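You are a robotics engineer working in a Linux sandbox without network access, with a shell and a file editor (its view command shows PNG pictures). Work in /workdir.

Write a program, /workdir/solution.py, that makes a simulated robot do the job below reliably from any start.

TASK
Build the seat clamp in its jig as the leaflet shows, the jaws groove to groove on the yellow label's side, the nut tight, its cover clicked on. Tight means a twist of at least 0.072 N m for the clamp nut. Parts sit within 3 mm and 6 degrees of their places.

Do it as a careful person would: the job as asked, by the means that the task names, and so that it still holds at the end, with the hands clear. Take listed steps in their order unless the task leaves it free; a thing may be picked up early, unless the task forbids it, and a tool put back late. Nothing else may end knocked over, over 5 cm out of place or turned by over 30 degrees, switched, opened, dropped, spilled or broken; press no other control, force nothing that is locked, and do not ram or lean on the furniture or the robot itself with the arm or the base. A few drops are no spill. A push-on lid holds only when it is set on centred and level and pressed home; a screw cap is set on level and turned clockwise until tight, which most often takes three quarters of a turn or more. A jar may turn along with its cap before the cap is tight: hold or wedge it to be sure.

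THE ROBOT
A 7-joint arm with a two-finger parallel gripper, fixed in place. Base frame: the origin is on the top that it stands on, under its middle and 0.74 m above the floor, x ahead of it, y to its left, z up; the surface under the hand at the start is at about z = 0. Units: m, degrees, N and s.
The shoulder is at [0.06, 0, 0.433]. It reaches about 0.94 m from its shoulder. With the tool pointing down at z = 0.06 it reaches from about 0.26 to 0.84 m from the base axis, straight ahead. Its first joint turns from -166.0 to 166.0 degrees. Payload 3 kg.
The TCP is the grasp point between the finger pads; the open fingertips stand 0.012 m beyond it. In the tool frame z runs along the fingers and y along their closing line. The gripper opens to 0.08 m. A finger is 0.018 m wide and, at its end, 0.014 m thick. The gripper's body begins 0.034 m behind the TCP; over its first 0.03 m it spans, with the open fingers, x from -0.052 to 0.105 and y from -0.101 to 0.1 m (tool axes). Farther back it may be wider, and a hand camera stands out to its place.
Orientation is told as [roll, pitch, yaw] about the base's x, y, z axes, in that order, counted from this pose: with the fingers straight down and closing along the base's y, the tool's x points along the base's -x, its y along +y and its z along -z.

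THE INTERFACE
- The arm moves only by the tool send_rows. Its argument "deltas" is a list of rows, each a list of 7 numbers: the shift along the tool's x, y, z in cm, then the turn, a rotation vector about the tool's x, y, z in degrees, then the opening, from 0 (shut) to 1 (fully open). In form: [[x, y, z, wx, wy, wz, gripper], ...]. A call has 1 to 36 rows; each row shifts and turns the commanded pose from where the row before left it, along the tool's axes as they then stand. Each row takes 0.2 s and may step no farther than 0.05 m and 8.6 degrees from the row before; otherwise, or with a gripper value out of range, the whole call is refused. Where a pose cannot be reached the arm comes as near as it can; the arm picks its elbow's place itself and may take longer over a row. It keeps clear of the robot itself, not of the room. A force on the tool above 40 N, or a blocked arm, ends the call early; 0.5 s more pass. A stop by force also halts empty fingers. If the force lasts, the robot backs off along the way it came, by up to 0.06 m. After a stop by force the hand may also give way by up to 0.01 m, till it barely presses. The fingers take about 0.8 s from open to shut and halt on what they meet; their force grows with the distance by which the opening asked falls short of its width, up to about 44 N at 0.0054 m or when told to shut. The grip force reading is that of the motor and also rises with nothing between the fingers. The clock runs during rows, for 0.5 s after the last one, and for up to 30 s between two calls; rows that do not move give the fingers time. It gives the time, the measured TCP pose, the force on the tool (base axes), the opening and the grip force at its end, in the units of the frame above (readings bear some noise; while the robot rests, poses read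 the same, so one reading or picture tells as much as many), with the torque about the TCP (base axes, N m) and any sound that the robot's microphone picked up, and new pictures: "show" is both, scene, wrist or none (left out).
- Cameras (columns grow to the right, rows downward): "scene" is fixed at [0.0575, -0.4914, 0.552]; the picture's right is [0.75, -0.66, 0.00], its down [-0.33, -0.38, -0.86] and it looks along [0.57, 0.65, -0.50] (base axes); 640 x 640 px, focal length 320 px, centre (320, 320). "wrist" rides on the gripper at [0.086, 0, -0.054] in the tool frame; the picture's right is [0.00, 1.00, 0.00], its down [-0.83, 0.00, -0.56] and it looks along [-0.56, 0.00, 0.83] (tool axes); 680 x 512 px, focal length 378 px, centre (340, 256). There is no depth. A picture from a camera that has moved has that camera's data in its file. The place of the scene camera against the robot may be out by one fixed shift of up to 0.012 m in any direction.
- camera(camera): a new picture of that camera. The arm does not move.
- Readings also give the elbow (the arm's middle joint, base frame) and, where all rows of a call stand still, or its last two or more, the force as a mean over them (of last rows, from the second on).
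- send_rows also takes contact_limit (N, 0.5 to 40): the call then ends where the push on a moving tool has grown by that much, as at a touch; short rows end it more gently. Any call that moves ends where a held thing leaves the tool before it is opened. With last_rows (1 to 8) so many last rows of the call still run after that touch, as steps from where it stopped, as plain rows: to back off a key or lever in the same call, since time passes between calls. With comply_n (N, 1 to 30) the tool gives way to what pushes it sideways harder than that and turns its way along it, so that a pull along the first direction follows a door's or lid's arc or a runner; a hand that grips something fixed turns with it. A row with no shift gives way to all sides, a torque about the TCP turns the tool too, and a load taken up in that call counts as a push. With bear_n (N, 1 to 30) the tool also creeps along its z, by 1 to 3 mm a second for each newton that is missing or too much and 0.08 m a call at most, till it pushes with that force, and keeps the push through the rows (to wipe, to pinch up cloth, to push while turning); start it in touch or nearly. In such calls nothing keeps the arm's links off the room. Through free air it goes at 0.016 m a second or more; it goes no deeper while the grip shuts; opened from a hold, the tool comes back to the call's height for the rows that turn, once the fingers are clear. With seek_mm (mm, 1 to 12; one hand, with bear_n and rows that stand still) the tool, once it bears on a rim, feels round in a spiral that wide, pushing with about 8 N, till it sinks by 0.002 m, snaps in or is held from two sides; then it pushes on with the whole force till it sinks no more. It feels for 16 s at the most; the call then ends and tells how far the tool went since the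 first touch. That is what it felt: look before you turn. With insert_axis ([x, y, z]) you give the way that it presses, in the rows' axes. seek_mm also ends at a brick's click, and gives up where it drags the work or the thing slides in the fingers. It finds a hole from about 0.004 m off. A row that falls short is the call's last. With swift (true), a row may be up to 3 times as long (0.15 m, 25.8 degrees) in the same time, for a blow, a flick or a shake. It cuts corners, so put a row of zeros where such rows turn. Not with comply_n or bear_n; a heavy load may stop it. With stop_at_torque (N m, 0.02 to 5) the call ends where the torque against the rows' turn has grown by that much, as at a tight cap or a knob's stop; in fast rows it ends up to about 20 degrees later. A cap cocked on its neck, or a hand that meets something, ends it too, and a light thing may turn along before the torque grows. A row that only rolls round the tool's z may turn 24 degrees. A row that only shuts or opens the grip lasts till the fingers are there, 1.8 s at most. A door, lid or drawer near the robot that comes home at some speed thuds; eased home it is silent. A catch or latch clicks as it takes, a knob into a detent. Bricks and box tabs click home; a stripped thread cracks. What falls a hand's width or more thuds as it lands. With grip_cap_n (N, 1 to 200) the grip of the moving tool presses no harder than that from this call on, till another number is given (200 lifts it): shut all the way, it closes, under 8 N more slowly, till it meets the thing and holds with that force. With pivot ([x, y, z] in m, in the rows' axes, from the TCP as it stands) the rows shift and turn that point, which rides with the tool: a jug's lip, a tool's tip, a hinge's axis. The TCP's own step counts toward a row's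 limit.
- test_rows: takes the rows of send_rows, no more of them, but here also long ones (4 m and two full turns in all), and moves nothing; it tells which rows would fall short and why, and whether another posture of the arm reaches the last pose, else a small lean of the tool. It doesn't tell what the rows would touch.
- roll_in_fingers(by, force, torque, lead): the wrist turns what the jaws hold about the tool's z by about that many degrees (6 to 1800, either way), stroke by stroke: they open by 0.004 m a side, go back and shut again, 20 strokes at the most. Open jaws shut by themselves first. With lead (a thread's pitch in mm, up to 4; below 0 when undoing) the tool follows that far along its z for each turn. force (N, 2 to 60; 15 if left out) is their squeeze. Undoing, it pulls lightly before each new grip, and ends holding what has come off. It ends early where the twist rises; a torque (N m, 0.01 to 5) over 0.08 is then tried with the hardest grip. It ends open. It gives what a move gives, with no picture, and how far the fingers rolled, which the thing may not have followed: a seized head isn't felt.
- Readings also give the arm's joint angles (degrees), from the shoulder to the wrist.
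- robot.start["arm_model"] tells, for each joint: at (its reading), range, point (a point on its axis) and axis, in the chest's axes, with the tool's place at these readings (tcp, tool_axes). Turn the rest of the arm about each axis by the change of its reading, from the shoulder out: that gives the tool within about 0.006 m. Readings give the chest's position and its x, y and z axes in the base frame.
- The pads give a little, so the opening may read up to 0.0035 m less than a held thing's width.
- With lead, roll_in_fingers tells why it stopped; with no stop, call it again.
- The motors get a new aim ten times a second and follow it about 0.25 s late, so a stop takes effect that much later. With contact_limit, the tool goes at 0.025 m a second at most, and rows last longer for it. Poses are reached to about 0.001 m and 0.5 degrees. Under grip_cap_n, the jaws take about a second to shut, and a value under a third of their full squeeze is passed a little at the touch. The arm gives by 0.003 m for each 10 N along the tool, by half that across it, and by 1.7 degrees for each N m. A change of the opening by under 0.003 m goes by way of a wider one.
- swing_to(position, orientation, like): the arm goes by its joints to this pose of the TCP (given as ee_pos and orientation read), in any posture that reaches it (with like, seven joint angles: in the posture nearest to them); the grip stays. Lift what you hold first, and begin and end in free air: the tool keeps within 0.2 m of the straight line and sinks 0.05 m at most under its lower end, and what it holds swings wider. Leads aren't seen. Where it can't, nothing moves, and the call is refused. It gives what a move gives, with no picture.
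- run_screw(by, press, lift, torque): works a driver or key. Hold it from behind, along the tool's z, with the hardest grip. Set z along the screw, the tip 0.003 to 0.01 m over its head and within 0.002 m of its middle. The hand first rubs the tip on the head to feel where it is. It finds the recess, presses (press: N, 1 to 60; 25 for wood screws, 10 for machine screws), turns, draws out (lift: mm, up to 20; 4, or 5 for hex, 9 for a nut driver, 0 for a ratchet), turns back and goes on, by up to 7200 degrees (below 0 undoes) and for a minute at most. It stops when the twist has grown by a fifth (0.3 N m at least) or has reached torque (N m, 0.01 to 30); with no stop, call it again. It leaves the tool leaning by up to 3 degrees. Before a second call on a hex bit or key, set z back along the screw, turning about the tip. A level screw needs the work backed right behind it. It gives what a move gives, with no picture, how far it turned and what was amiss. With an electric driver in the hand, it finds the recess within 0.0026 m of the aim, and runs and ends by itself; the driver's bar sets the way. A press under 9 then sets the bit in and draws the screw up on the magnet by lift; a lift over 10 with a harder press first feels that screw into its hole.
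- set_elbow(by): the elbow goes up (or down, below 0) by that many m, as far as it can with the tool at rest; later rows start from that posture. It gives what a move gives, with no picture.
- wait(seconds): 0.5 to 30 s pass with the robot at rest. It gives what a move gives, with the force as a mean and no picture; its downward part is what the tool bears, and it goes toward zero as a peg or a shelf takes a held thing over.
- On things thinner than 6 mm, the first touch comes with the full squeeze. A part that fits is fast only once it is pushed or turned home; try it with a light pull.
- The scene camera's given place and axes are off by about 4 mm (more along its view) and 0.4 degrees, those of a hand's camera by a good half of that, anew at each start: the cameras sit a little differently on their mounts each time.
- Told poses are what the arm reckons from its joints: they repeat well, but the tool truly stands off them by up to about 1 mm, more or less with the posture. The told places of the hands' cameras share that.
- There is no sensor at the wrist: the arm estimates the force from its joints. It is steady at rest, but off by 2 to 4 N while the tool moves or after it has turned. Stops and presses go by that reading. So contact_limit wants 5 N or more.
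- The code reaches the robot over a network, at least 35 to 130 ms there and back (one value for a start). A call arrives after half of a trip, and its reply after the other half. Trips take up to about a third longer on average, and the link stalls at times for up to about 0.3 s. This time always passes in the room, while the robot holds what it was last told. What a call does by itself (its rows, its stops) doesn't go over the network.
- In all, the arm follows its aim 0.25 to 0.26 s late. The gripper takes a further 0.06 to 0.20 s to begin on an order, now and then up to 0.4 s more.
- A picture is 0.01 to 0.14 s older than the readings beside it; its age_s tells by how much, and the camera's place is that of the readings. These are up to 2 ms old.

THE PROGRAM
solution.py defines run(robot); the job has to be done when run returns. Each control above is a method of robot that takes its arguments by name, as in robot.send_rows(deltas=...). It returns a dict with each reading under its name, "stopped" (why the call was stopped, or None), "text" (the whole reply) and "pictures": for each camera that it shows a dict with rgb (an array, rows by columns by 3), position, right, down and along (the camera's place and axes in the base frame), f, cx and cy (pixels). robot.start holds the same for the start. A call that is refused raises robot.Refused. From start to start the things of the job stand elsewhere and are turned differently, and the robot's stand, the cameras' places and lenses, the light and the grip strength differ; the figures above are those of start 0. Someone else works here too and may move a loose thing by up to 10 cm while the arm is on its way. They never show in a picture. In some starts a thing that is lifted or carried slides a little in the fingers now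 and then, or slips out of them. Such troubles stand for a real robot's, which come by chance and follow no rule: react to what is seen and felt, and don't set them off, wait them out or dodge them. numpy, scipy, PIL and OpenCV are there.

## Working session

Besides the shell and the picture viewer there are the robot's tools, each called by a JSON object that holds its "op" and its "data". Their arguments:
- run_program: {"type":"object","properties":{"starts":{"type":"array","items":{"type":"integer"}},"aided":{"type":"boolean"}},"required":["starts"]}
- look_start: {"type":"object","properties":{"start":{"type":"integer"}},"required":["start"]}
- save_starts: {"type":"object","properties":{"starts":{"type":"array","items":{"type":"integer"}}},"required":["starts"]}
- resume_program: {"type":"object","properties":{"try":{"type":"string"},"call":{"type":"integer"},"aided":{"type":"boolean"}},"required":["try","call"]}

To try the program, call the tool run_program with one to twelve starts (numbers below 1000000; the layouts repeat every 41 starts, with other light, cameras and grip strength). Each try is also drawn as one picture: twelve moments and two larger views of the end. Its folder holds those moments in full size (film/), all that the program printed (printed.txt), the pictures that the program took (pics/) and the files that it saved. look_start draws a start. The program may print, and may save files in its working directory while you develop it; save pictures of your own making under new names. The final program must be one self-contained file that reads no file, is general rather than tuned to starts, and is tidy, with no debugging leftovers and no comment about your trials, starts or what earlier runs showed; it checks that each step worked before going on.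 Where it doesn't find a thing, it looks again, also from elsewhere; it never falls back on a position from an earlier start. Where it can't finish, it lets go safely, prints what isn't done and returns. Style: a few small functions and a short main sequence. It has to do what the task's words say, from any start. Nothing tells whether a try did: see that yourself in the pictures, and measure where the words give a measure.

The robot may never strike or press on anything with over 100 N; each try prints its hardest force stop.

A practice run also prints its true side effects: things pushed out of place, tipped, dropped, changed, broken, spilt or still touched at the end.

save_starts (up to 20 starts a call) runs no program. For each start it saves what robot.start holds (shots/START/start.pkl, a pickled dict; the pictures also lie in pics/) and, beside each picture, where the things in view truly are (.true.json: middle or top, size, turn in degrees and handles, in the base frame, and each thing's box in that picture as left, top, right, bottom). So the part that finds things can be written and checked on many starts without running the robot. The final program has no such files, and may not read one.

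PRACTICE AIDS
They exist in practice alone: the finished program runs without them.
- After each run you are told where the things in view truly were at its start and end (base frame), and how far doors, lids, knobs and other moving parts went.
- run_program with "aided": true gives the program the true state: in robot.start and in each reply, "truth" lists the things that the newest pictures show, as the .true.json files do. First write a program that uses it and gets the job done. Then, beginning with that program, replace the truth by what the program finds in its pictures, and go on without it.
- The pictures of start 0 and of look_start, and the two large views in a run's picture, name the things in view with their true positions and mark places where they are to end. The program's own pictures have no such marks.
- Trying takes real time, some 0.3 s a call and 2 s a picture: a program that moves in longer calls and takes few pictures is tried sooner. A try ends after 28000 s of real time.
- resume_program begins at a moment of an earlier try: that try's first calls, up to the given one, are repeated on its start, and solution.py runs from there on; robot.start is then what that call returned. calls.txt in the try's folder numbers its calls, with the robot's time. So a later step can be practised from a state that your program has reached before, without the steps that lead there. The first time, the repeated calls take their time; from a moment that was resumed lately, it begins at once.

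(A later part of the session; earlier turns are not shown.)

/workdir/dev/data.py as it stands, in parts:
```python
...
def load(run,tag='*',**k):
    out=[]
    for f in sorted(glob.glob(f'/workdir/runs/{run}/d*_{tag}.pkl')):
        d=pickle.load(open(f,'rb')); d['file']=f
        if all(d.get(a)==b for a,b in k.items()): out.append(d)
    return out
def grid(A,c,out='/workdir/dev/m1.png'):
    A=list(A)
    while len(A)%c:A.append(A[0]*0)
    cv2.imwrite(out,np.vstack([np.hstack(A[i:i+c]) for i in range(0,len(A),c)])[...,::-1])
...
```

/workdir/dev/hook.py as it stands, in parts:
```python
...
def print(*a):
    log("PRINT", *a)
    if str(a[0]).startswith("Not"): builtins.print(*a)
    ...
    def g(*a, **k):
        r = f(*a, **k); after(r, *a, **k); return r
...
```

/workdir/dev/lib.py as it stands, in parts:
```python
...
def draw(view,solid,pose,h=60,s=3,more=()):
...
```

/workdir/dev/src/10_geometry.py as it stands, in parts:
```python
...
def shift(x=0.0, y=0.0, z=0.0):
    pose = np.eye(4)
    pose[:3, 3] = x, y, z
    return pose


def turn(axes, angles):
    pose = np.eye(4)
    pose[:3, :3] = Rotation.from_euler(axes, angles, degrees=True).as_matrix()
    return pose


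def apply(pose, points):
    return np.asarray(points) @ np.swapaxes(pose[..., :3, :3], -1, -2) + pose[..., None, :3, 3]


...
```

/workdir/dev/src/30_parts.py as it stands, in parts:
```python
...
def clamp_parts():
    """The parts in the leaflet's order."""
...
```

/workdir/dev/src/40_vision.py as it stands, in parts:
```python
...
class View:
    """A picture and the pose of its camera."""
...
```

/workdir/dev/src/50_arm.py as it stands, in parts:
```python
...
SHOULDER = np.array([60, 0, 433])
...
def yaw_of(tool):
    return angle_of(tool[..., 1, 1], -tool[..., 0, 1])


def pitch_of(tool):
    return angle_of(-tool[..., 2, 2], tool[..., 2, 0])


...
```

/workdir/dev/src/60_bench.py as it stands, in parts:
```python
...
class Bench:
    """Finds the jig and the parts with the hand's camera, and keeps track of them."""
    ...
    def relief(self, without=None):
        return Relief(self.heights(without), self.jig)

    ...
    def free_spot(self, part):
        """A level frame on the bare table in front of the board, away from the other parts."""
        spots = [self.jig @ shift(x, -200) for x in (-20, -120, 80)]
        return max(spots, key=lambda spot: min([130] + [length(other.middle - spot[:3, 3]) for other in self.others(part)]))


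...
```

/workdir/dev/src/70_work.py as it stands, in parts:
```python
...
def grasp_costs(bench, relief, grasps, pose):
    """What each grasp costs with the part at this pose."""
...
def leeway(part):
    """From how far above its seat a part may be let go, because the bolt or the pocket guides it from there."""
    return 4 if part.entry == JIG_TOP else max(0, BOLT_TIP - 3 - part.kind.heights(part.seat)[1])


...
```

View /workdir/runs/017_start0/film.png

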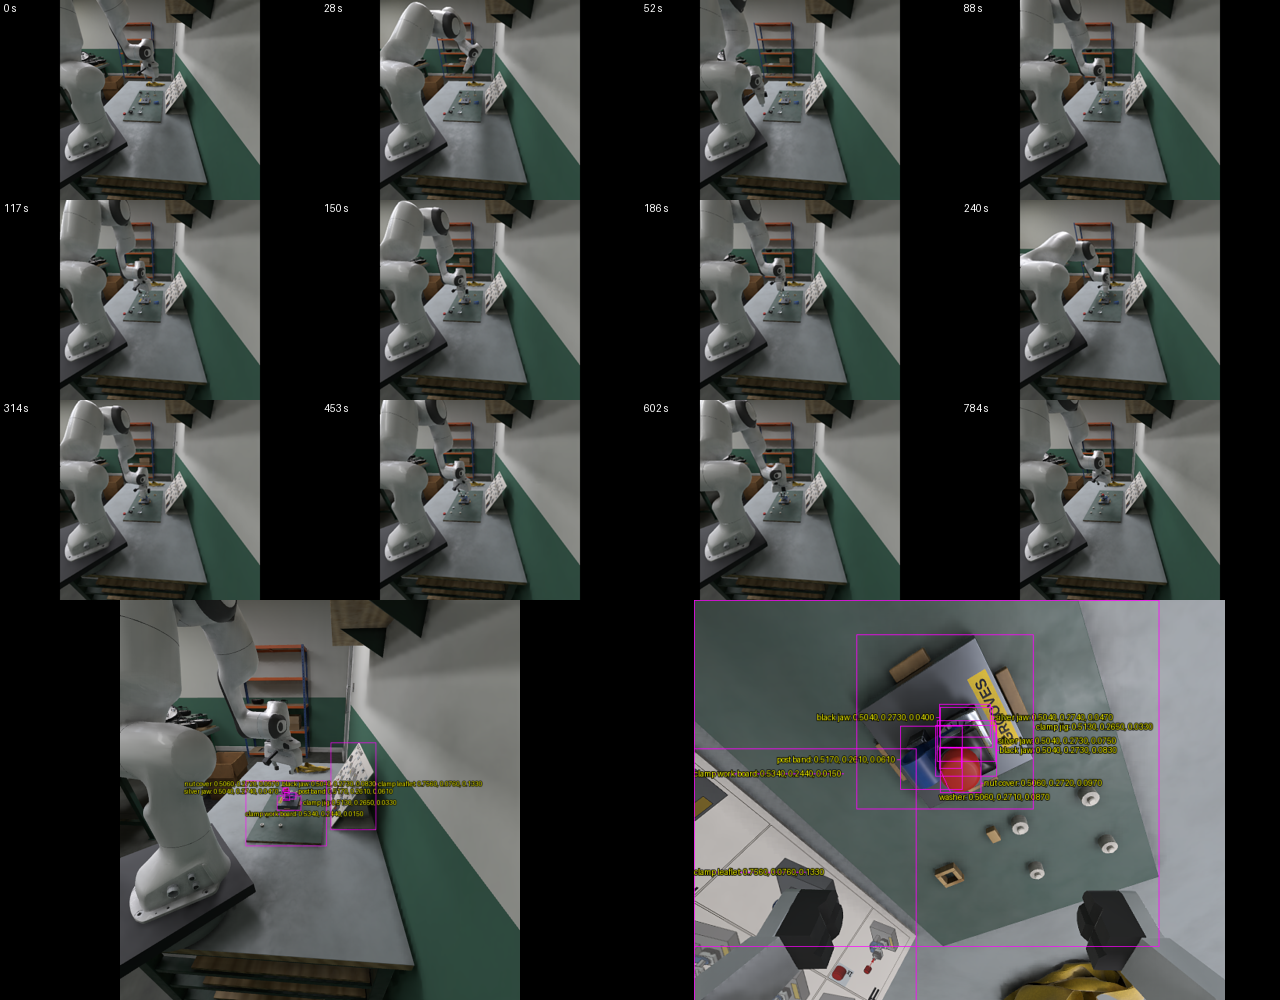

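```bash
cd /workdir; cat runs/017_start1/log.txt | cut -c1-190; grep -n "roll_in" runs/017_start0/calls.txt | head
```

```text
[22s 25r v5] cal [ 82.2   0.6 -50.3] [ 166.4 -470.4    0.3] 134.87
[32s 36r v8] survey 3
[40s 52r v10] accept band [0.62, 0.56, 0.56, 0.31] [-114.6  178.    23.2] misfit [-38.2   3.3   4.9 113.5] ERR [-0.4 -0.4  0.8] tilt 5/5 tyaw 113
[53s 66r v12] accept cover [0.58, 0.58, 0.53, 0.52] [-36.3 112.7  19.3] misfit [-77.4   0.    0.   -0. ] ERR [ 0.2 -0.3  0.6] tilt 0/0 tyaw -129
[62s 78r v14] reject bolt [0.34]
[62s 83r v14] accept bolt [0.4, 0.35, 0.09, 0.08] [-150.3   99.6   48.6] misfit [-12.6   0.    0.6   0.2] ERR [-0.   0.3 -0.1] tilt 1/0 tyaw 0
[62s 88r v14] plan bolt w 8.0 23.0 cost 0.0 [-150.1   99.6   65.6] yaw 90 pitch -0 -> [ 0.   0.  78.2] yaw 90 pitch 0 True
[79s 98r v15] lower 0.4 err [ 1.4 -0.4] z 66.3  
[81s 103r v15] picked 7.8 25.2 [ 0.6  0.  -0.2]
[85s 114r v16] hold [ 0.1 -0.2 -0.1] [-0.   0.2 -0.1] ERR [-0.2 -0.1 -0.1] tilt 0/0 tyaw 0 jig [ 166.6 -470.2]
[90s 123r v17] hold [-0.2  0.  -0.2] [-0.  -1.  -0.1] ERR [-0.2  0.   0. ] tilt 1/0 tyaw 0 jig [ 166.3 -470.3]
[96s 134r v17] lower 2.5 err [-0.  0.] z 78.5  the tool changed by as much a 
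[104s 147r v19] reject bolt [0.37]
[104s 154r v19] accept bolt [0.43, 0.37, 0.11, 0.08] [-0.5 -0.1 60.7] misfit [-0.5 -0.1  0.3  0.4] ERR [-0.1  0.6 -0. ] tilt 0/0 tyaw 0
[118s 166r v21] accept lower washer [0.64] [-120.2  -70.2   25.5] misfit [-9.9 -0.6 -0.3  0. ] ERR [ 0.2 -0.   0.8] tilt 1/0 tyaw 0
[118s 168r v21] plan lower washer w 22.0 37.0 cost 0.0 [-120.2  -70.2   28.5] yaw 90 pitch 1 -> [-0.  -0.  38.4] yaw 90 pitch 0 True
[131s 181r v22] lower -0.3 err [-0.  -0.2] z 28.5  
[133s 184r v22] picked 21.5 24.7 [-0.3  0.   0.3]
[137s 191r v23] hold [-0.2 -0.2 -0.2] [-0.4 -0.3  0. ] ERR [0.4 0.  0.9] tilt 0/1 tyaw 0 jig [ 166.4 -470. ]
[139s 195r v24] hold [-0. -0.  0.] [-0.3 -0.   0. ] ERR [ 0.3 -0.2  0.5] tilt 0/1 tyaw 0 jig [ 166.5 -470.3]
[145s 205r v24] lower 0.6 err [1.5 0.3] z 69.3  
[153s 216r v26] reject lower washer [0.33]
[153s 218r v26] accept lower washer [0.39, 0.35, 0.34, 0.33] [ 0.   0.4 36. ] misfit [ 0.6 -0.2 -0.1  0. ] ERR [ 0.2 -0.4  0.3] tilt 0/0 tyaw 1
[161s 226r v28] accept lower black jaw [0.48] [-189.7  -70.3   28.3] misfit [-11.6  -1.1  -0.2   0.4] ERR [-0.1 -0.7  0.7] tilt 1/0 tyaw 0
[161s 227r v28] plan lower black jaw w 30.0 45.0 cost 0.0 [-189.7  -73.3   31.4] yaw 90 pitch 1 -> [-0.  -3.  42.9] yaw 90 pitch 0 True
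[174s 239r v29] lower -0.4 err [ 0.8 -0.8] z 31.2  
[176s 243r v29] picked 29.2 24.9 [-0.   0.   0.4]
[180s 251r v30] hold [-0.3 -0.2 -0.3] [-0.2 -0.7  0.6] ERR [-0.3 -1.   0.9] tilt 1/1 tyaw -1 jig [ 166.2 -470.1]
[183s 256r v31] hold [-0.1 -0.  -0. ] [ 0.1 -0.4 -0. ] ERR [-0.5 -0.4  1. ] tilt 0/1 tyaw -1 jig [ 166.2 -470.1]
[190s 265r v31] lower -0.7 err [0.6 0.1] z 67.9  
[198s 276r v33] accept lower black jaw [0.47] [-0.5 -0.2 40.4] misfit [ 0.5 -0.9  0.3  0.2] ERR [-0.1 -0.   0.7] tilt 1/0 tyaw 0
[205s 286r v35] reject lower silver jaw [0.37]
[205s 302r v35] accept lower silver jaw [0.43, 0.37, 0.36, 0.35] [-190.4    9.9   28.1] misfit [19.3 -0.5 -0.5  0.1] ERR [-0.5  0.2  0.4] tilt 179/180 tyaw -180
[205s 315r v35] plan lower silver jaw w 30.0 45.0 cost 0.0 [-190.5    6.8   31.1] yaw 90 pitch -1 -> [-0.  -3.  50.4] yaw 90 pitch 0 True
[232s 329r v36] lower 0.6 err [-0.1  0. ] z 32.1  
[235s 334r v36] picked 29.2 24.8 [-0.   0.  -0.6]
[239s 345r v37] hold [-0.3 -0.1  0.2] [-0.2 -0.1 -0.1] ERR [0.7 0.7 0.8] tilt 180/179 tyaw -179 jig [ 166.4 -470.1]
[242s 352r v38] hold [-0.2 -0.1  0.1] [-0.1 -0.3 -0.1] ERR [0.2 0.6 0. ] tilt 180/179 tyaw -179 jig [ 166.7 -470.1]
[248s 367r v38] lower -0.4 err [0.1 0.4] z 68.2  
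[256s 378r v40] reject lower silver jaw [0.4]
[256s 396r v40] accept lower silver jaw [0.46, 0.41, 0.35, 0.34] [ 0.1  0.4 48. ] misfit [-0.6 -0.9 -0.5  0.2] ERR [-0.4 -0.4  1.3] tilt 179/180 tyaw -180
[281s 419r v42] accept band [0.63] [-114.3  178.5   23.2] misfit [-38.2   4.    4.8 113.5] ERR [-0.2 -0.5  0.9] tilt 5/5 tyaw 113
[281s 420r v42] plan band w 54.4 69.4 cost 1.0 [-128.5  172.3   30.6] yaw 113 pitch -1 -> [ -19.9 -200.    19.6] yaw 90 pitch 0 False
[290s 430r v43] lower -0.4 err [ 0.4 -0.4] z 30.4  
[292s 437r v43] picked 53.3 25.0 [-0.7  0.  -0.7]
[302s 452r v43] lower 1.2 err [ 0.2 -0.1] z 19.8 n the tool changed by as much  
[311s 466r v45] accept band [0.64] [  -4.7 -200.7   11.3] misfit [-50.1   3.8   3.   89.3] ERR [-0.  -0.1  0.8] tilt 4/5 tyaw 90
[311s 467r v45] plan band w 22.0 37.0 cost 0.0 [ -24.7 -200.6   25.8] yaw 179 pitch -4 -> [ 0.  21.  74.4] yaw 90 pitch 0 True
[319s 475r v46] lower -0.1 err [ 0.1 -0.5] z 26.4  
[321s 479r v46] picked 21.5 25.2 [-0.5  0.   0. ]
[326s 493r v47] hold [ 0.1 -0.2  0.1] [-0.1 -0.4 -0.3] ERR [ 0.3 -0.1  0.4] tilt 1/0 tyaw 0 jig [ 166.6 -470.1]
[330s 500r v48] hold [-0.  0.  0.] [-0.  -0.1 -0.2] ERR [-0.1 -0.3  0.9] tilt 0/1 tyaw 0 jig [ 166.7 -470.2]
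[338s 521r v48] lower 3.2 err [0.2 0.2] z 75.3 n the tool changed by as much  
[346s 534r v50] reject band [0.39]
[346s 546r v50] accept band [0.45, 0.39, 0.32, 0.32] [-0.  -0.3 61.9] misfit [0.5 0.3 0.2 0.4] ERR [-0.   0.2  1.3] tilt 0/0 tyaw 0
[366s 565r v52] accept upper silver jaw [0.52] [190.1  10.7  28.3] misfit [-47.1   1.1  -0.4  -0.1] ERR [ 0.  -0.2  0.6] tilt 1/0 tyaw 0
[366s 567r v52] plan upper silver jaw w 30.0 45.0 cost 0.0 [190.1   7.7  31.2] yaw 90 pitch -1 -> [ 0.  -3.  78.4] yaw 90 pitch 0 True
[378s 579r v53] lower 0.8 err [ 0.2 -0.4] z 32.3  
[380s 584r v53] picked 29.2 25.5 [-0.   0.  -0.8]
[384s 594r v54] hold [-0.4 -0.2 -0.1] [-0.1 -0.   0.1] ERR [0.2 0.8 0.4] tilt 0/1 tyaw 0 jig [ 166.6 -470.4]
[388s 600r v55] hold [-0.4 -0.1  0.1] [-0.1 -0.3 -0. ] ERR [0.6 1.  0.2] tilt 1/1 tyaw 0 jig [ 166.1 -470. ]
[394s 613r v55] lower 2.7 err [-0.4 -0.3] z 79.7 n the tool changed by as much  
[402s 624r v57] reject upper silver jaw [0.39]
[402s 641r v57] accept upper silver jaw [0.45, 0.39, 0.19, 0.18] [-0.  -0.3 76.2] misfit [ 0.8 -0.3 -0.2 -0.4] ERR [ 0.6 -0.2  1.6] tilt 0/0 tyaw 0
[427s 663r v59] accept upper black jaw [0.43] [189.7 -69.9  27.7] misfit [55.2 -0.6 -0.4  1.5] ERR [0.1 0.2 0.1] tilt 179/180 tyaw -180
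[427s 664r v59] plan upper black jaw w 30.0 45.0 cost 0.0 [189.7 -72.1  30.6] yaw 88 pitch 14 -> [ 0.  -2.2 85.8] yaw 90 pitch 15 True
[436s 673r v60] lower -0.5 err [0.7 0.4] z 30.6  
[439s 679r v60] picked 29.2 24.9 [0.7 0.  0.7]
[444s 687r v61] hold [-0.1 -0.1  0. ] [-0.2 -0.3 -0.1] ERR [0.4 0.3 1.1] tilt 180/179 tyaw -180 jig [ 166.2 -470.2]
[446s 693r v62] hold [-0.2  0.  -0.1] [-0.2 -0.7 -0.1] ERR [0.1 0.2 0.7] tilt 180/179 tyaw -180 jig [ 166.2 -470.2]
[451s 699r v62] lower -0.2 err [-0.1 -0.2] z 95.5  
[459s 710r v64] reject upper black jaw [0.4]
[459s 723r v64] accept upper black jaw [0.46, 0.39, 0.22, 0.21] [-0.1 -1.  83.3] misfit [-0.4 -0.3 -0.6 -0.1] ERR [-0.3 -0.1  0.6] tilt 179/179 tyaw -180
[478s 743r v66] accept upper washer [0.55] [120.1 -69.9  25.2] misfit [-62.2  -0.3  -0.4  -0. ] ERR [ 0.2 -0.   0.5] tilt 0/0 tyaw 0
[478s 746r v66] plan upper washer w 22.0 37.0 cost 0.4 [120.  -69.8  32.2] yaw 90 pitch 0 -> [ 0.  -0.  94.4] yaw 90 pitch 0 True
[487s 755r v67] lower 0.8 err [-0.5  0.6] z 33.4  
[489s 759r v67] picked 21.5 24.9 [ 0.1  0.  -0.9]
[493s 766r v68] hold [-0.  -0.2 -0.1] [ 0.3 -0.1 -0. ] ERR [0.  0.6 0.3] tilt 0/1 tyaw 0 jig [ 166.4 -469.9]
[496s 771r v69] hold [-0. -0. -0.] [ 0.2 -0.1  0. ] ERR [-0.1  0.6  0.4] tilt 0/1 tyaw 0 jig [ 166.7 -470.1]
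[499s 778r v69] lower 0.4 err [ 0.4 -0.1] z 100.9  
[507s 788r v71] accept upper washer [0.49] [-0.2 -0.7 88. ] misfit [ 0.6  0.7 -0.2  0. ] ERR [-0.1 -0.4  1.3] tilt 1/1 tyaw 0
[514s 796r v73] accept nut [0.55] [120.   10.3  28.6] misfit [-71.4   0.9   0.5   0. ] ERR [-0.8 -0.1  0.9] tilt 1/0 tyaw 0
[514s 798r v73] plan nut w 13.0 28.0 cost 0.0 [120.1  10.1  38.9] yaw 150 pitch -1 -> [  0.    0.  110.3] yaw 90 pitch 0 True
[523s 806r v74] lower 0.4 err [ 0.2 -0.2] z 39.6  
[525s 809r v74] picked 12.2 24.8 [-0.2 -0.  -0.3]
[530s 818r v75] hold [-0.  -0.2  0.1] [ 0.   0.1 -0.1] ERR [ 0.  -0.2  1. ] tilt 0/1 tyaw -60 jig [ 166.4 -470.2]
[532s 822r v76] hold [-0.1 -0.   0.1] [ 0.1  0.1 -0.1] ERR [0.2 0.1 0.2] tilt 0/1 tyaw -60 jig [ 166.4 -470.3]
[536s 833r v76] lower 2.6 err [-0.4 -0.4] z 111.2  the tool changed by as much a 
[544s 843r v78] accept nut [0.5] [  0.4  -0.5 100.5] misfit [0.5 0.9 0.2 0. ] ERR [-0.1 -0.6  0.9] tilt 1/0 tyaw -60
[551s 849r v78] lower -0.2 err [-0.5 -0. ] z 111.0  
[613s 1050r v78] screw False None 1110.0 None 106.9 [-34.0, 37.7, -35.3, 133.1, 57.2, 25.0, 108.2]
[630s 1070r v80] accept nut [0.47] [-0.1  0.1 96.7] misfit [-3.3 -0.5  0.5 -0. ] ERR [-0.7 -0.   1. ] tilt 1/0 tyaw -90
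[638s 1079r v80] lower 0.1 err [-0.4  0.1] z 107.4  
[707s 1314r v80] screw True the twist at the wrist rose to the torque asked for 1022.0 None 102.6 [-40.2, 36.0, -29.8, 133.3, 50.9, 22.7, 45.1]
[715s 1324r v82] reject nut [0.39]
[715s 1327r v82] accept nut [0.45, 0.39, 0.14, 0.13] [ 0.6 -0.2 92.9] misfit [-7.1  0.4  0.3  0. ] ERR [ 0.  -0.3  1.3] tilt 0/0 tyaw -82
[724s 1336r v84] accept cover [0.6] [-35.9 113.   19.2] misfit [-77.5   0.3  -0.   -0. ] ERR [ 0.4 -0.3  0.5] tilt 0/0 tyaw -129
[724s 1339r v84] plan cover w 23.4 38.4 cost 0.4 [-35.9 112.9  26.2] yaw 80 pitch -0 -> [ -0.   -0.  103.7] yaw 90 pitch 0 True
[734s 1347r v85] lower 0.4 err [0.8 0.6] z 26.9  
[736s 1351r v85] picked 22.6 25.0 [ 1.   0.  -0.4]
[740s 1357r v86] hold [ 0.  -0.1  0.1] [-0.  -0.1 -0. ] ERR [0.2 0.4 1.1] tilt 0/1 tyaw -119 jig [ 166.3 -470.2]
[743s 1361r v87] hold [-0.1 -0.   0.3] [-0.   0.4  0. ] ERR [-0.   0.9  0.1] tilt 0/1 tyaw -119 jig [ 166.2 -470.2]
[748s 1371r v87] lower 2.8 err [-0.4 -0. ] z 105.1  snap
[756s 1383r v89] accept cover [0.56] [ 0.3 -0.1 97.4] misfit [ 0.7 -0.5  0.1  0. ] ERR [ 0.  -0.2  0.7] tilt 1/0 tyaw -119
[758s 1385r v89] END
[758s 1385r v89]     square bolt [ 0.3  0.  60.7] -3 0
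[758s 1385r v89]     washer [ 0.3  0.  34.7] -2 0
[758s 1385r v89]     black jaw [ 0.3 -1.4 39.7] -3 0
[758s 1385r v89]     silver jaw [ 0.3 -1.4 46.7] 177 180
[758s 1385r v89]     post band [-0.4 16.3 60.7] 2 0
[758s 1385r v89]     silver jaw [ 0.3 -1.4 74.7] 0 0
[758s 1385r v89]     black jaw [ 0.3 -1.4 82.7] 179 180
[758s 1385r v89]     washer [-0.4  0.7 86.7] -1 0
[758s 1385r v89]     clamp nut [ 0.3  0.  91.7] -82 0
[758s 1385r v89]     nut cover [ 0.3  0.  96.7] -119 0
[758s 1385r v89]     clamp jig [ 0.3  9.9 32.7] 0 0
[758s 1385r v89]     clamp work board [-0.5 40.3 14.7] 0 0
[758s 1385r v89]     clamp leaflet [ 36.9 314.  132.7] -1 0
346:346 602.4 s roll_in_fingers
362:362 688.5 s roll_in_fingers
380:380 727.1 s roll_in_fingers
```

{"op": "run_program", "data": {"starts": [3,5,6,19,27,37,38,12], "aided": true}}

```text
start 3: the program ran to its end; ended at 784 s after 422 calls; force stops 0; side effects: none; picture: runs/018_start3/film.png
truly, at the start (base frame, m): square bolt middle [0.315, 0.65, 0.049], turned -90.0 degrees; washer middle [0.145, 0.62, 0.025], turned -90.0 degrees; black jaw middle [0.143, 0.69, 0.028], turned -90.0 degrees; silver jaw middle [0.223, 0.69, 0.028], turned 90.0 degrees; post band middle [0.082, 0.39, 0.012], turned 127.0 degrees; silver jaw middle [0.223, 0.31, 0.028], turned -90.0 degrees; black jaw middle [0.143, 0.31, 0.028], turned 90.0 degrees; washer middle [0.145, 0.38, 0.025], turned -90.0 degrees; clamp nut middle [0.225, 0.38, 0.028], turned -90.0 degrees; nut cover middle [0.393, 0.461, 0.019], turned 137.0 degrees; clamp jig middle [0.225, 0.5, 0.033], turned -90.0 degrees; clamp work board middle [0.255, 0.5, 0.015], turned -90.0 degrees; clamp leaflet middle [0.523, 0.499, 0.133], turned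 -90.0 degrees
truly, at the end (base frame, m): black jaw middle [0.213, 0.5, 0.04], turned -95.0 degrees; silver jaw middle [0.213, 0.5, 0.047], turned 85.0 degrees; post band middle [0.23, 0.5, 0.061], turned -91.0 degrees; silver jaw middle [0.213, 0.5, 0.075], turned -91.0 degrees; black jaw middle [0.213, 0.5, 0.083], turned 89.0 degrees; washer middle [0.216, 0.5, 0.087], turned -92.0 degrees; nut cover middle [0.215, 0.5, 0.097], turned 141.0 degrees; clamp jig middle [0.225, 0.5, 0.033], turned -90.0 degrees; clamp work board middle [0.255, 0.5, 0.015], turned -90.0 degrees; clamp leaflet middle [0.523, 0.499, 0.133], turned -90.0 degrees

start 5: the program ran to its end; ended at 845 s after 473 calls; force stops 0; side effects: none; picture: runs/018_start5/film.png
truly, at the start (base frame, m): square bolt middle [0.265, 0.65, 0.049], turned -90.0 degrees; washer middle [0.095, 0.62, 0.025], turned -90.0 degrees; black jaw middle [0.093, 0.69, 0.028], turned -90.0 degrees; silver jaw middle [0.173, 0.69, 0.028], turned 90.0 degrees; post band middle [0.25, 0.491, 0.024], turned -1.0 degrees; silver jaw middle [0.173, 0.31, 0.028], turned -90.0 degrees; black jaw middle [0.093, 0.31, 0.028], turned 90.0 degrees; washer middle [0.095, 0.38, 0.025], turned -90.0 degrees; clamp nut middle [0.175, 0.38, 0.028], turned -90.0 degrees; nut cover middle [0.042, 0.514, 0.007], turned -163.0 degrees; clamp leaflet middle [0.476, 0.496, 0.133], turned -92.0 degrees
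truly, at the end (base frame, m): black jaw middle [0.162, 0.501, 0.04], turned -93.0 degrees; silver jaw middle [0.162, 0.5, 0.047], turned 87.0 degrees; post band middle [0.181, 0.5, 0.061], turned -89.0 degrees; silver jaw middle [0.163, 0.5, 0.075], turned 91.0 degrees; black jaw middle [0.163, 0.5, 0.083], turned 91.0 degrees; nut cover middle [0.165, 0.5, 0.097], turned -173.0 degrees; clamp jig middle [0.175, 0.5, 0.033], turned -90.0 degrees; clamp work board middle [0.205, 0.5, 0.015], turned -90.0 degrees; clamp leaflet middle [0.476, 0.496, 0.133], turned -92.0 degrees

start 6: the program ran to its end; ended at 369 s after 278 calls; force stops 0; side effects: none; picture: runs/018_start6/film.png
truly, at the start (base frame, m): square bolt middle [0.682, 0.237, 0.049], turned -135.0 degrees; washer middle [0.541, 0.336, 0.025], turned -135.0 degrees; black jaw middle [0.589, 0.387, 0.028], turned -135.0 degrees; silver jaw middle [0.646, 0.33, 0.028], turned 45.0 degrees; post band middle [0.5, 0.367, 0.019], turned -45.0 degrees; silver jaw middle [0.377, 0.061, 0.028], turned -135.0 degrees; black jaw middle [0.32, 0.118, 0.028], turned 45.0 degrees; clamp nut middle [0.428, 0.11, 0.028], turned -135.0 degrees; nut cover middle [0.362, 0.265, 0.007], turned -179.0 degrees; clamp jig middle [0.513, 0.194, 0.033], turned -135.0 degrees; clamp work board middle [0.534, 0.173, 0.015], turned -135.0 degrees; clamp leaflet middle [0.735, -0.02, 0.133], turned -134.0 degrees
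truly, at the end (base frame, m): silver jaw middle [0.504, 0.204, 0.047], turned 45.0 degrees; post band middle [0.5, 0.367, 0.019], turned -45.0 degrees; silver jaw middle [0.377, 0.061, 0.028], turned -135.0 degrees; black jaw middle [0.32, 0.118, 0.028], turned 45.0 degrees; nut cover middle [0.362, 0.265, 0.007], turned -179.0 degrees; clamp jig middle [0.513, 0.194, 0.033], turned -135.0 degrees; clamp work board middle [0.534, 0.173, 0.015], turned -135.0 degrees; yellow cloth middle [0.89, 0.499, 0.018], its own corners [[0.781, 0.554, 0.001], [0.869, 0.513, 0.001], [1.04, 0.482, 0.001], [0.865, 0.459, 0.055]], 21% lying open
Not done: band, upper silver jaw, upper black jaw, upper washer, nut, cover (the band would not go into its place)

start 19: the program crashed; ended at 811 s after 477 calls; force stops 0; side effects: none; picture: runs/018_start19/film.png
truly, at the start (base frame, m): square bolt middle [0.718, 0.201, 0.049], turned -135.0 degrees; washer middle [0.576, 0.3, 0.025], turned -135.0 degrees; black jaw middle [0.624, 0.351, 0.028], turned -135.0 degrees; silver jaw middle [0.681, 0.295, 0.028], turned 45.0 degrees; post band middle [0.565, 0.046, 0.024], turned -41.0 degrees; silver jaw middle [0.412, 0.026, 0.028], turned -135.0 degrees; black jaw middle [0.356, 0.083, 0.028], turned 45.0 degrees; washer middle [0.407, 0.131, 0.025], turned -135.0 degrees; clamp nut middle [0.463, 0.074, 0.028], turned -135.0 degrees; nut cover middle [0.266, -0.015, 0.007], turned 72.0 degrees; clamp jig middle [0.548, 0.159, 0.033], turned -135.0 degrees; clamp leaflet middle [0.727, -0.079, 0.133], turned -135.0 degrees; clamp work board middle [0.569, 0.138, 0.015], turned -135.0 degrees
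truly, at the end (base frame, m): black jaw middle [0.539, 0.168, 0.04], turned -138.0 degrees; silver jaw middle [0.539, 0.168, 0.047], turned 42.0 degrees; post band middle [0.552, 0.155, 0.061], turned -135.0 degrees; silver jaw middle [0.54, 0.168, 0.075], turned -137.0 degrees; black jaw middle [0.54, 0.168, 0.083], turned 43.0 degrees; clamp nut middle [0.541, 0.166, 0.092], turned 143.0 degrees; nut cover middle [0.266, -0.015, 0.007], turned 72.0 degrees; clamp jig middle [0.548, 0.159, 0.033], turned -135.0 degrees; clamp work board middle [0.569, 0.138, 0.015], turned -135.0 degrees; clamp leaflet middle [0.727, -0.079, 0.133], turned -135.0 degrees
Not done: cover (the cover would not go into its place)
Traceback (most recent call last):
  File "solution.py", line 1131, in g
    r = f(*a, **k); after(r, *a, **k); return r
  File "solution.py", line 1108, in run
    arm.move(at_least(arm.aim, 200))
    ~~~~~~~~^^^^^^^^^^^^^^^^^^^^^^^^
  File "solution.py", line 595, in move
    self.send(rows)
    ~~~~~~~~~^^^^^^
  File "solution.py", line 591, in send
    raise Trouble(reason)
<run_path>.Trouble: out of reach, approached as far as the arm can

start 27: the program ran to its end; ended at 376 s after 279 calls; force stops 0; side effects: none; picture: runs/018_start27/film.png
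truly, at the start (base frame, m): square bolt middle [0.753, 0.237, 0.049], turned -135.0 degrees; washer middle [0.612, 0.336, 0.025], turned -135.0 degrees; black jaw middle [0.66, 0.387, 0.028], turned -135.0 degrees; silver jaw middle [0.716, 0.33, 0.028], turned 45.0 degrees; post band middle [0.787, 0.396, 0.02], turned -28.0 degrees; silver jaw middle [0.448, 0.061, 0.028], turned -135.0 degrees; black jaw middle [0.391, 0.118, 0.028], turned 45.0 degrees; washer middle [0.442, 0.166, 0.025], turned -135.0 degrees; clamp nut middle [0.499, 0.109, 0.028], turned -135.0 degrees; nut cover middle [0.682, 0.114, 0.019], turned -78.0 degrees; clamp jig middle [0.583, 0.194, 0.033], turned -135.0 degrees; clamp work board middle [0.605, 0.173, 0.015], turned -135.0 degrees; clamp leaflet middle [0.799, -0.021, 0.133], turned -135.0 degrees
truly, at the end (base frame, m): square bolt middle [0.576, 0.201, 0.061], turned -135.0 degrees; black jaw middle [0.575, 0.202, 0.04], turned -137.0 degrees; silver jaw middle [0.575, 0.203, 0.047], turned 44.0 degrees; post band middle [0.787, 0.396, 0.02], turned -28.0 degrees; silver jaw middle [0.448, 0.061, 0.028], turned -135.0 degrees; black jaw middle [0.391, 0.118, 0.028], turned 45.0 degrees; washer middle [0.442, 0.166, 0.025], turned -135.0 degrees; clamp nut middle [0.499, 0.109, 0.028], turned -135.0 degrees; nut cover middle [0.682, 0.114, 0.019], turned -78.0 degrees; clamp jig middle [0.583, 0.194, 0.033], turned -135.0 degrees; yellow cloth middle [0.961, 0.498, 0.018], its own corners [[0.851, 0.554, 0.001], [0.939, 0.513, 0.001], [1.111, 0.482, 0.001], [0.935, 0.459, 0.055]], 21% lying open; clamp work board middle [0.605, 0.173, 0.015], turned -135.0 degrees; clamp leaflet middle [0.799, -0.021, 0.133], turned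 -135.0 degrees
Not done: band, upper silver jaw, upper black jaw, upper washer, nut, cover (the band would not go into its place)

start 37: the program ran to its end; ended at 866 s after 497 calls; force stops 0; side effects: none; picture: runs/018_start37/film.png
truly, at the start (base frame, m): square bolt middle [0.753, 0.237, 0.049], turned -135.0 degrees; washer middle [0.612, 0.336, 0.025], turned -135.0 degrees; black jaw middle [0.66, 0.387, 0.028], turned -135.0 degrees; silver jaw middle [0.716, 0.33, 0.028], turned 45.0 degrees; post band middle [0.793, 0.305, 0.024], turned -54.0 degrees; silver jaw middle [0.448, 0.061, 0.028], turned -135.0 degrees; black jaw middle [0.391, 0.118, 0.028], turned 45.0 degrees; washer middle [0.442, 0.166, 0.025], turned -135.0 degrees; clamp nut middle [0.499, 0.109, 0.028], turned -135.0 degrees; nut cover middle [0.639, -0.039, 0.007], turned 106.0 degrees; clamp jig middle [0.583, 0.194, 0.033], turned -135.0 degrees; clamp work board middle [0.605, 0.173, 0.015], turned -135.0 degrees; clamp leaflet middle [0.797, -0.035, 0.133], turned -135.0 degrees
truly, at the end (base frame, m): silver jaw middle [0.575, 0.203, 0.047], turned 40.0 degrees; post band middle [0.587, 0.19, 0.061], turned -137.0 degrees; black jaw middle [0.575, 0.203, 0.083], turned 42.0 degrees; clamp nut middle [0.576, 0.202, 0.092], turned 143.0 degrees; nut cover middle [0.639, -0.039, 0.007], turned 106.0 degrees; clamp leaflet middle [0.797, -0.035, 0.133], turned -135.0 degrees; clamp work board middle [0.605, 0.173, 0.015], turned -135.0 degrees; clamp jig middle [0.583, 0.194, 0.033], turned -135.0 degrees
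Not done: cover (the cover would not go into its place)

start 38: the program ran to its end; ended at 383 s after 307 calls; force stops 0; side effects: none; picture: runs/018_start38/film.png
truly, at the start (base frame, m): square bolt middle [0.753, 0.237, 0.049], turned -135.0 degrees; washer middle [0.612, 0.336, 0.025], turned -135.0 degrees; black jaw middle [0.66, 0.387, 0.028], turned -135.0 degrees; silver jaw middle [0.716, 0.33, 0.028], turned 45.0 degrees; post band middle [0.796, 0.39, 0.019], turned -48.0 degrees; silver jaw middle [0.448, 0.061, 0.028], turned -135.0 degrees; black jaw middle [0.391, 0.118, 0.028], turned 45.0 degrees; washer middle [0.442, 0.166, 0.025], turned -135.0 degrees; clamp nut middle [0.499, 0.109, 0.028], turned -135.0 degrees; nut cover middle [0.456, 0.225, 0.019], turned -20.0 degrees; clamp jig middle [0.583, 0.194, 0.033], turned -135.0 degrees; clamp work board middle [0.605, 0.173, 0.015], turned -135.0 degrees
truly, at the end (base frame, m): square bolt middle [0.576, 0.201, 0.061], turned -135.0 degrees; silver jaw middle [0.575, 0.203, 0.047], turned 44.0 degrees; post band middle [0.796, 0.39, 0.019], turned -48.0 degrees; silver jaw middle [0.448, 0.061, 0.028], turned -135.0 degrees; black jaw middle [0.391, 0.118, 0.028], turned 45.0 degrees; washer middle [0.442, 0.166, 0.025], turned -135.0 degrees; clamp nut middle [0.499, 0.109, 0.028], turned -135.0 degrees; nut cover middle [0.456, 0.225, 0.019], turned -20.0 degrees; clamp jig middle [0.583, 0.194, 0.033], turned -135.0 degrees; clamp work board middle [0.605, 0.173, 0.015], turned -135.0 degrees; yellow cloth middle [0.961, 0.498, 0.018], its own corners [[0.851, 0.554, 0.001], [0.939, 0.513, 0.001], [1.111, 0.482, 0.001], [0.935, 0.459, 0.055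]], 21% lying open; clamp leaflet middle [0.801, -0.023, 0.133], turned -134.0 degrees
Not done: band, upper silver jaw, upper black jaw, upper washer, nut, cover (the band would not go into its place)

start 12: the program ran to its end; ended at 778 s after 412 calls; force stops 0; side effects: none; picture: runs/018_start12/film.png
truly, at the start (base frame, m): square bolt middle [0.265, 0.65, 0.049], turned -90.0 degrees; washer middle [0.095, 0.62, 0.025], turned -90.0 degrees; black jaw middle [0.093, 0.69, 0.028], turned -90.0 degrees; silver jaw middle [0.173, 0.69, 0.028], turned 90.0 degrees; post band middle [0.092, 0.752, 0.024], turned -126.0 degrees; silver jaw middle [0.173, 0.31, 0.028], turned -90.0 degrees; black jaw middle [0.093, 0.31, 0.028], turned 90.0 degrees; washer middle [0.095, 0.38, 0.025], turned -90.0 degrees; nut cover middle [0.079, 0.58, 0.019], turned 2.0 degrees; clamp leaflet middle [0.487, 0.53, 0.133], turned -89.0 degrees; clamp work board middle [0.205, 0.5, 0.015], turned -90.0 degrees; clamp jig middle [0.175, 0.5, 0.033], turned -90.0 degrees
truly, at the end (base frame, m): black jaw middle [0.162, 0.501, 0.04], turned -93.0 degrees; silver jaw middle [0.162, 0.5, 0.047], turned 87.0 degrees; post band middle [0.18, 0.5, 0.061], turned -90.0 degrees; silver jaw middle [0.163, 0.5, 0.075], turned -90.0 degrees; black jaw middle [0.163, 0.5, 0.083], turned 90.0 degrees; washer middle [0.166, 0.5, 0.087], turned 180.0 degrees; nut cover middle [0.164, 0.5, 0.097], turned -76.0 degrees; clamp jig middle [0.175, 0.5, 0.033], turned -90.0 degrees; clamp work board middle [0.205, 0.5, 0.015], turned -90.0 degrees; clamp leaflet middle [0.487, 0.53, 0.133], turned -89.0 degrees
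```

```bash
cd /workdir; for s in 3 5 6 19 27 37 38 12; do echo "== $s"; grep -E "PRINT|unreach" runs/018_start$s/log.txt | cut -d']' -f2- | uniq -c | head -8; tail -1 runs/018_start$s/log.txt | cut -c1-20; done; grep -A14 "accept upper silver" runs/018_start5/log.txt | cut -c1-180 | head -40
```

```text
== 3
[784s 1387r v90]    
== 5
      1  PRINT upper silver jaw: stopped in row 7: the held thing left the tool; the commanded pose is now the measured one; trying again
[845s 1514r v98]    
== 6
     14  PRINT band: no grasp reaches it; trying again
      1  PRINT Not done: band, upper silver jaw, upper black jaw, upper washer, nut, cover (the band would not go into its place)
[369s 594r v68]     
== 19
     14  PRINT cover: no grasp reaches it; trying again
      1  PRINT Not done: cover (the cover would not go into its place)
[810s 1498r v107] PR
== 27
     14  PRINT band: no grasp reaches it; trying again
      1  PRINT Not done: band, upper silver jaw, upper black jaw, upper washer, nut, cover (the band would not go into its place)
[376s 593r v68]     
== 37
     14  PRINT cover: no grasp reaches it; trying again
      1  PRINT Not done: cover (the cover would not go into its place)
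[866s 1534r v109]   
== 38
      1  unreachable [-295.8   22.3   28.4] yaw -3 pitch 34 [ 0.  18.4 93.2] yaw -90 pitch 60
      1  unreachable [-295.8   22.3   28.4] yaw -3 pitch 34
      1  PRINT band: no grasp reaches it; trying again
      1  unreachable [-296.1   22.6   27.9] yaw -3 pitch 34 [ 0.  18.4 93.2] yaw -90 pitch 60
      1  unreachable [-296.1   22.6   27.9] yaw -3 pitch 34
      1  PRINT band: no grasp reaches it; trying again
      1  unreachable [-294.7   22.7   30.7] yaw -3 pitch 35 [ 0.  14.9 95.2] yaw -90 pitch 60
      1  unreachable [-294.7   22.7   30.7] yaw -3 pitch 35
[383s 667r v68]     
== 12
[778s 1418r v88]    
[361s 601r v53] accept upper silver jaw [0.48] [189.8  10.2  28.3] misfit [-47.1   0.4  -0.6  -0.2] ERR [ 0.1 -0.6  0.5] tilt 1/0 tyaw -0
[361s 602r v53] plan upper silver jaw w 33.7 48.7 cost 0.8 [189.8   8.3  31.3] yaw 180 pitch 1 -> [ 0.  -1.9 78.4] yaw 180 pitch 0 True
[371s 610r v54] lower 0.5 err [-0.2 -0. ] z 31.9  
[373s 616r v54] picked 32.9 31.4 [ 0.   0.  -0.6]
[375s 618r v54] PRINT upper silver jaw: stopped in row 7: the held thing left the tool; the commanded pose is now the measured one; trying again
[390s 634r v57] survey 3
[398s 665r v59] accept upper silver jaw [0.44, 0.42, 0.38, 0.37] [191.1 -32.7  15.9] misfit [ -59.5   -0.1    0.2 -173.5] ERR [ 0.3 -0.8  0.1] tilt 0/180 tyaw 5
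[398s 675r v59] plan upper silver jaw w 30.0 45.0 cost 1.4 [190.6 -27.6  27.2] yaw 96 pitch 45 -> [ 0.  -5.1 86.7] yaw -90 pitch 45 True
[421s 687r v60] lower -0.4 err [-0.3 -0.3] z 27.1  
[424s 691r v60] picked 29.0 32.6 [-0.1  0.   0.5]
[434s 709r v61] hold [0.2 0.2 0.3] [-0.3 -0.3  0.1] ERR [ 0.6 -1.  -0.5] tilt 0/179 tyaw 180 jig [163.8 499.7]
[436s 714r v62] hold [-0.  -0.   0.1] [-0.2 -0.   0. ] ERR [ 0.4 -1.2 -0.4] tilt 0/179 tyaw 180 jig [163.8 499.7]
[442s 726r v62] lower 1.8 err [-0.8 -0.2] z 85.9 n the tool changed by as much  
[451s 740r v64] reject upper silver jaw [0.27]
[451s 774r v64] accept upper silver jaw [0.33, 0.27, 0.23, 0.13] [-0.3 -0.1 75.4] misfit [ 0.  -0.5 -0.2  0. ] ERR [ 0.  -1.1  0.6] tilt 1/180 tyaw 180
[477s 796r v66] accept upper black jaw [0.48] [189.6 -70.1  28. ] misfit [54.9  0.6 -0.3  0.8] ERR [ 0.  -0.9  0.2] tilt 179/180 tyaw 180
[477s 797r v66] plan upper black jaw w 33.7 48.7 cost 0.8 [188.8 -71.9  30.9] yaw 179 pitch 15 -> [-0.8 -1.9 85.8] yaw -180 pitch 15 True
[487s 805r v67] lower 0.1 err [ 0.  -0.1] z 31.2  
[490s 810r v67] picked 32.9 32.5 [0.1 0.  0.1]
[494s 818r v68] hold [ 0.   0.1 -0.1] [-0.3  0.   0.2] ERR [-0.6 -0.8  1.1] tilt 180/180 tyaw -180 jig [163.9 500.1]
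[497s 824r v69] hold [ 0.  0. -0.] [-0.1  0.  -0. ] ERR [-0.3 -0.4  0.8] tilt 180/180 tyaw -180 jig [163.9 500.3]
[502s 833r v69] lower -0.4 err [-0.7  0.1] z 94.4  
[510s 843r v71] reject upper black jaw [0.4]
[510s 853r v71] accept upper black jaw [0.46, 0.4, 0.22, 0.22] [ 0.9 -0.4 83.2] misfit [-0.3 -1.  -0.2 -0.5] ERR [ 0.6 -0.4  0.3] tilt 179/179 tyaw -179
[528s 864r v73] accept upper washer [0.63] [120.3 -69.6  25.3] misfit [-62.1  -0.5  -0.1  -0. ] ERR [-0.1 -0.9  0.5] tilt 1/0 tyaw 0
[528s 867r v73] plan upper washer w 22.0 37.0 cost 0.4 [120.3 -69.5  32.3] yaw 90 pitch 1 -> [ 0.   0.  94.4] yaw 90 pitch 0 True
[539s 874r v74] lower 0.4 err [-0.   0.1] z 33.0  
[541s 877r v74] picked 21.1 31.7 [-0.2  0.  -0.4]
[545s 883r v75] hold [-0.1  0.2 -0.1] [ 0.  -0.1 -0. ] ERR [-0.1 -0.8  0.2] tilt 0/1 tyaw -0 jig [163.8 499.8]
```

```bash
cd /workdir/dev; cat >> lib.py <<'EOF'
def vload(run,n):
    d=pickle.load(open(glob.glob(f'/workdir/runs/{run}/v{n:03d}.pkl')[0],'rb'))
    d['pic']['rgb']=cv2.imdecode(d['png'],1); d['view']=View(d['pic'],d['tool']@d['mount']); return d
class FakeArm:
    def __init__(s,d): s.aim=s.tool=d['tool']; s.mount=d['mount']; s.opening=80
    def reaches(s,*a): return True
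_parts=[]
def bench_of(d):
    if not _parts: _parts.extend(clamp_parts())
    b=Bench(FakeArm(d),_parts); b.jig=d['jig']
    for p,q in zip(_parts,d['poses']): p.pose=q
    return b
def tl(b,p): q=inv(b.jig)@p; return f"{q[:3,3].round(1)} yaw {yaw_of(q):.0f} pitch {pitch_of(p):.0f}"
EOF
cat > p1.py <<'EOF'
from lib import *
ims=[]
for run,n,k in (('018_start6',66,4),('018_start19',105,9),('018_start37',107,9),('018_start27',66,4),('018_start38',66,4)):
    d=vload(run,n); b=bench_of(d); part=b.parts[k]; kind=part.kind; g=kind.grasps; rel=b.relief(part)
    print(run,part.name,(inv(b.jig)@part.pose).round(2)[:3].tolist(), 'shoulder',apply(inv(b.jig),SHOULDER))
    ims.append(draw(d['view'],kind.solid,part.pose,100,2))
    pk=grasp_costs(b,rel,g,part.pose); print(' picks',np.isfinite(pk).sum(), sorted({(int(round(pitch_of(part.pose@x.pose))),int(x.width)) for x in g[np.isfinite(pk)]}))
    print(' spot',(inv(b.jig)@b.free_spot(part))[:3,3])
    for r in kind.rests[:3]:
        c=np.array([grasp_costs(b,rel,g,b.free_spot(part)@turn('z',y)@shift(z=1.5)@r) for y in range(0,360,45)]).min(0)
        print('  rest',np.isfinite(c).sum(),'shared',np.isfinite(c+pk).sum(),sorted({(int(round(pitch_of(r@x.pose))),int(x.width)) for x in g[np.isfinite(c)]}))
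    c=np.array([grasp_costs(b,rel,g,shift(z=leeway(part))@b.jig@part.seat@s) for s in kind.alike]).min(0)
    print('  seat',np.isfinite(c).sum(),'shared',np.isfinite(c+pk).sum(),sorted({(int(round(pitch_of(part.seat@x.pose))),int(x.width)) for x in g[np.isfinite(c)]}))
grid(ims,3)
EOF
OMP_NUM_THREADS=1 python p1.py; sed -n 1,40p data.py
```

```text
018_start6 band [[-0.0, -0.27, -0.96, -109.98], [0.34, -0.9, 0.26, -105.98], [-0.94, -0.33, 0.09, 23.66]] shoulder [[ 457.69 -174.02  433.04]]
 picks 0 []
 spot [-120. -200.    0.]
  rest 100 shared 0 [(-35, 22), (-30, 54), (-25, 22), (-20, 22), (-15, 54), (-10, 22), (-5, 22), (0, 54), (5, 22), (10, 22), (15, 54), (20, 22), (25, 22), (30, 54), (35, 22), (40, 22), (45, 54), (50, 22), (55, 22)]
  rest 48 shared 0 [(-30, 54), (-15, 54), (0, 54), (15, 54), (30, 54), (45, 54)]
  seat 236 shared 0 [(-180, 54), (-165, 22), (-165, 54), (-150, 22), (-150, 54), (-135, 22), (-135, 54), (-120, 22), (-120, 54), (-60, 22), (-45, 22), (-45, 54), (-30, 22), (-30, 54), (-15, 22), (-15, 54), (0, 22), (0, 54), (15, 22), (15, 54), (30, 22), (30, 54), (45, 22), (45, 54), (60, 22), (60, 54), (135, 22), (135, 54), (150, 22), (150, 54), (165, 22), (165, 54), (180, 22), (180, 54)]
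018_start19 cover [[0.91, 0.42, -0.01, 323.06], [0.42, -0.91, 0.0, -66.51], [-0.01, -0.01, -1.0, 6.34]] shoulder [[ 457.21 -222.09  432.71]]
 picks 110 [(-30, 23), (-15, 23), (-14, 23), (14, 23), (15, 23), (29, 23), (30, 23), (45, 23)]
 spot [ -20. -200.    0.]
  rest 432 shared 0 [(-30, 23), (-15, 23), (0, 23), (15, 23), (30, 23), (45, 23)]
  rest 352 shared 0 [(-30, 23), (-15, 23), (0, 23), (15, 23), (30, 23), (45, 23)]
  rest 432 shared 110 [(-30, 23), (-15, 23), (0, 23), (15, 23), (30, 23), (45, 23)]
  seat 720 shared 0 [(-60, 23), (-45, 23), (-30, 23), (-15, 23), (0, 23), (15, 23), (30, 23), (45, 23), (60, 23)]
018_start37 cover [[0.76, 0.65, 0.0, 125.33], [0.65, -0.76, 0.02, 214.36], [0.01, -0.01, -1.0, 7.15]] shoulder [[ 507.62 -222.36  432.93]]
 picks 2 [(-16, 23)]
 spot [ -20. -200.    0.]
  rest 432 shared 0 [(-30, 23), (-15, 23), (0, 23), (15, 23), (30, 23), (45, 23)]
  rest 352 shared 0 [(-30, 23), (-15, 23), (0, 23), (15, 23), (30, 23), (45, 23)]
  rest 432 shared 2 [(-30, 23), (-15, 23), (0, 23), (15, 23), (30, 23), (45, 23)]
  seat 720 shared 0 [(-60, 23), (-45, 23), (-30, 23), (-15, 23), (0, 23), (15, 23), (30, 23), (45, 23), (60, 23)]
018_start27 band [[-0.29, -0.86, -0.42, -272.72], [0.95, -0.31, -0.02, 17.95], [-0.11, -0.41, 0.91, 26.42]] shoulder [[ 506.12 -223.96  433.11]]
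 picks 0 []
 spot [ -20. -200.    0.]
  rest 100 shared 0 [(-35, 22), (-30, 54), (-25, 22), (-20, 22), (-15, 54), (-10, 22), (-5, 22), (0, 54), (5, 22), (10, 22), (15, 54), (20, 22), (25, 22), (30, 54), (35, 22), (40, 22), (45, 54), (50, 22), (55, 22)]
  rest 48 shared 0 [(-30, 54), (-15, 54), (0, 54), (15, 54), (30, 54), (45, 54)]
  seat 192 shared 0 [(-180, 54), (-165, 22), (-165, 54), (-150, 22), (-150, 54), (-135, 22), (-135, 54), (-120, 22), (-120, 54), (-60, 22), (-45, 22), (-30, 22), (-30, 54), (-15, 22), (-15, 54), (0, 22), (0, 54), (15, 22), (15, 54), (30, 22), (30, 54), (45, 22), (45, 54), (60, 22), (60, 54), (135, 22), (150, 22), (150, 54), (165, 22), (165, 54), (180, 22)]
018_start38 band [[0.06, -0.9, -0.43, -274.6], [1.0, 0.06, 0.01, 21.32], [0.01, -0.43, 0.9, 25.77]] shoulder [[ 507.11 -221.95  432.61]]
 picks 8 [(34, 22), (49, 22)]
 spot [ -20. -200.    0.]
  rest 100 shared 0 [(-35, 22), (-30, 54), (-25, 22), (-20, 22), (-15, 54), (-10, 22), (-5, 22), (0, 54), (5, 22), (10, 22), (15, 54), (20, 22), (25, 22), (30, 54), (35, 22), (40, 22), (45, 54), (50, 22), (55, 22)]
  rest 48 shared 0 [(-30, 54), (-15, 54), (0, 54), (15, 54), (30, 54), (45, 54)]
  seat 204 shared 4 [(-180, 54), (-165, 22), (-165, 54), (-150, 22), (-150, 54), (-135, 22), (-135, 54), (-120, 22), (-120, 54), (-60, 22), (-45, 22), (-45, 54), (-30, 22), (-30, 54), (-15, 22), (-15, 54), (0, 22), (0, 54), (15, 22), (15, 54), (30, 22), (30, 54), (45, 22), (45, 54), (60, 22), (60, 54), (135, 22), (135, 54), (150, 22), (150, 54), (165, 22), (165, 54), (180, 22), (180, 54)]
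import pickle,glob,numpy as np,cv2
def load(run,tag='*',**k):
    out=[]
    for f in sorted(glob.glob(f'/workdir/runs/{run}/d*_{tag}.pkl')):
        d=pickle.load(open(f,'rb')); d['file']=f
        if all(d.get(a)==b for a,b in k.items()): out.append(d)
    return out
def grid(A,c,out='/workdir/dev/m1.png'):
    A=list(A)
    while len(A)%c:A.append(A[0]*0)
    cv2.imwrite(out,np.vstack([np.hstack(A[i:i+c]) for i in range(0,len(A),c)])[...,::-1])
def crop(im,uv,h,s):
    u,v=int(uv[0]),int(uv[1]); im=np.pad(im,((h,h),(h,h),(0,0)))
    u=min(max(u,0),679);v=min(max(v,0),511)
    return cv2.resize(im[v:v+2*h,u:u+2*h],None,fx=s,fy=s,interpolation=cv2.INTER_CUBIC)
```

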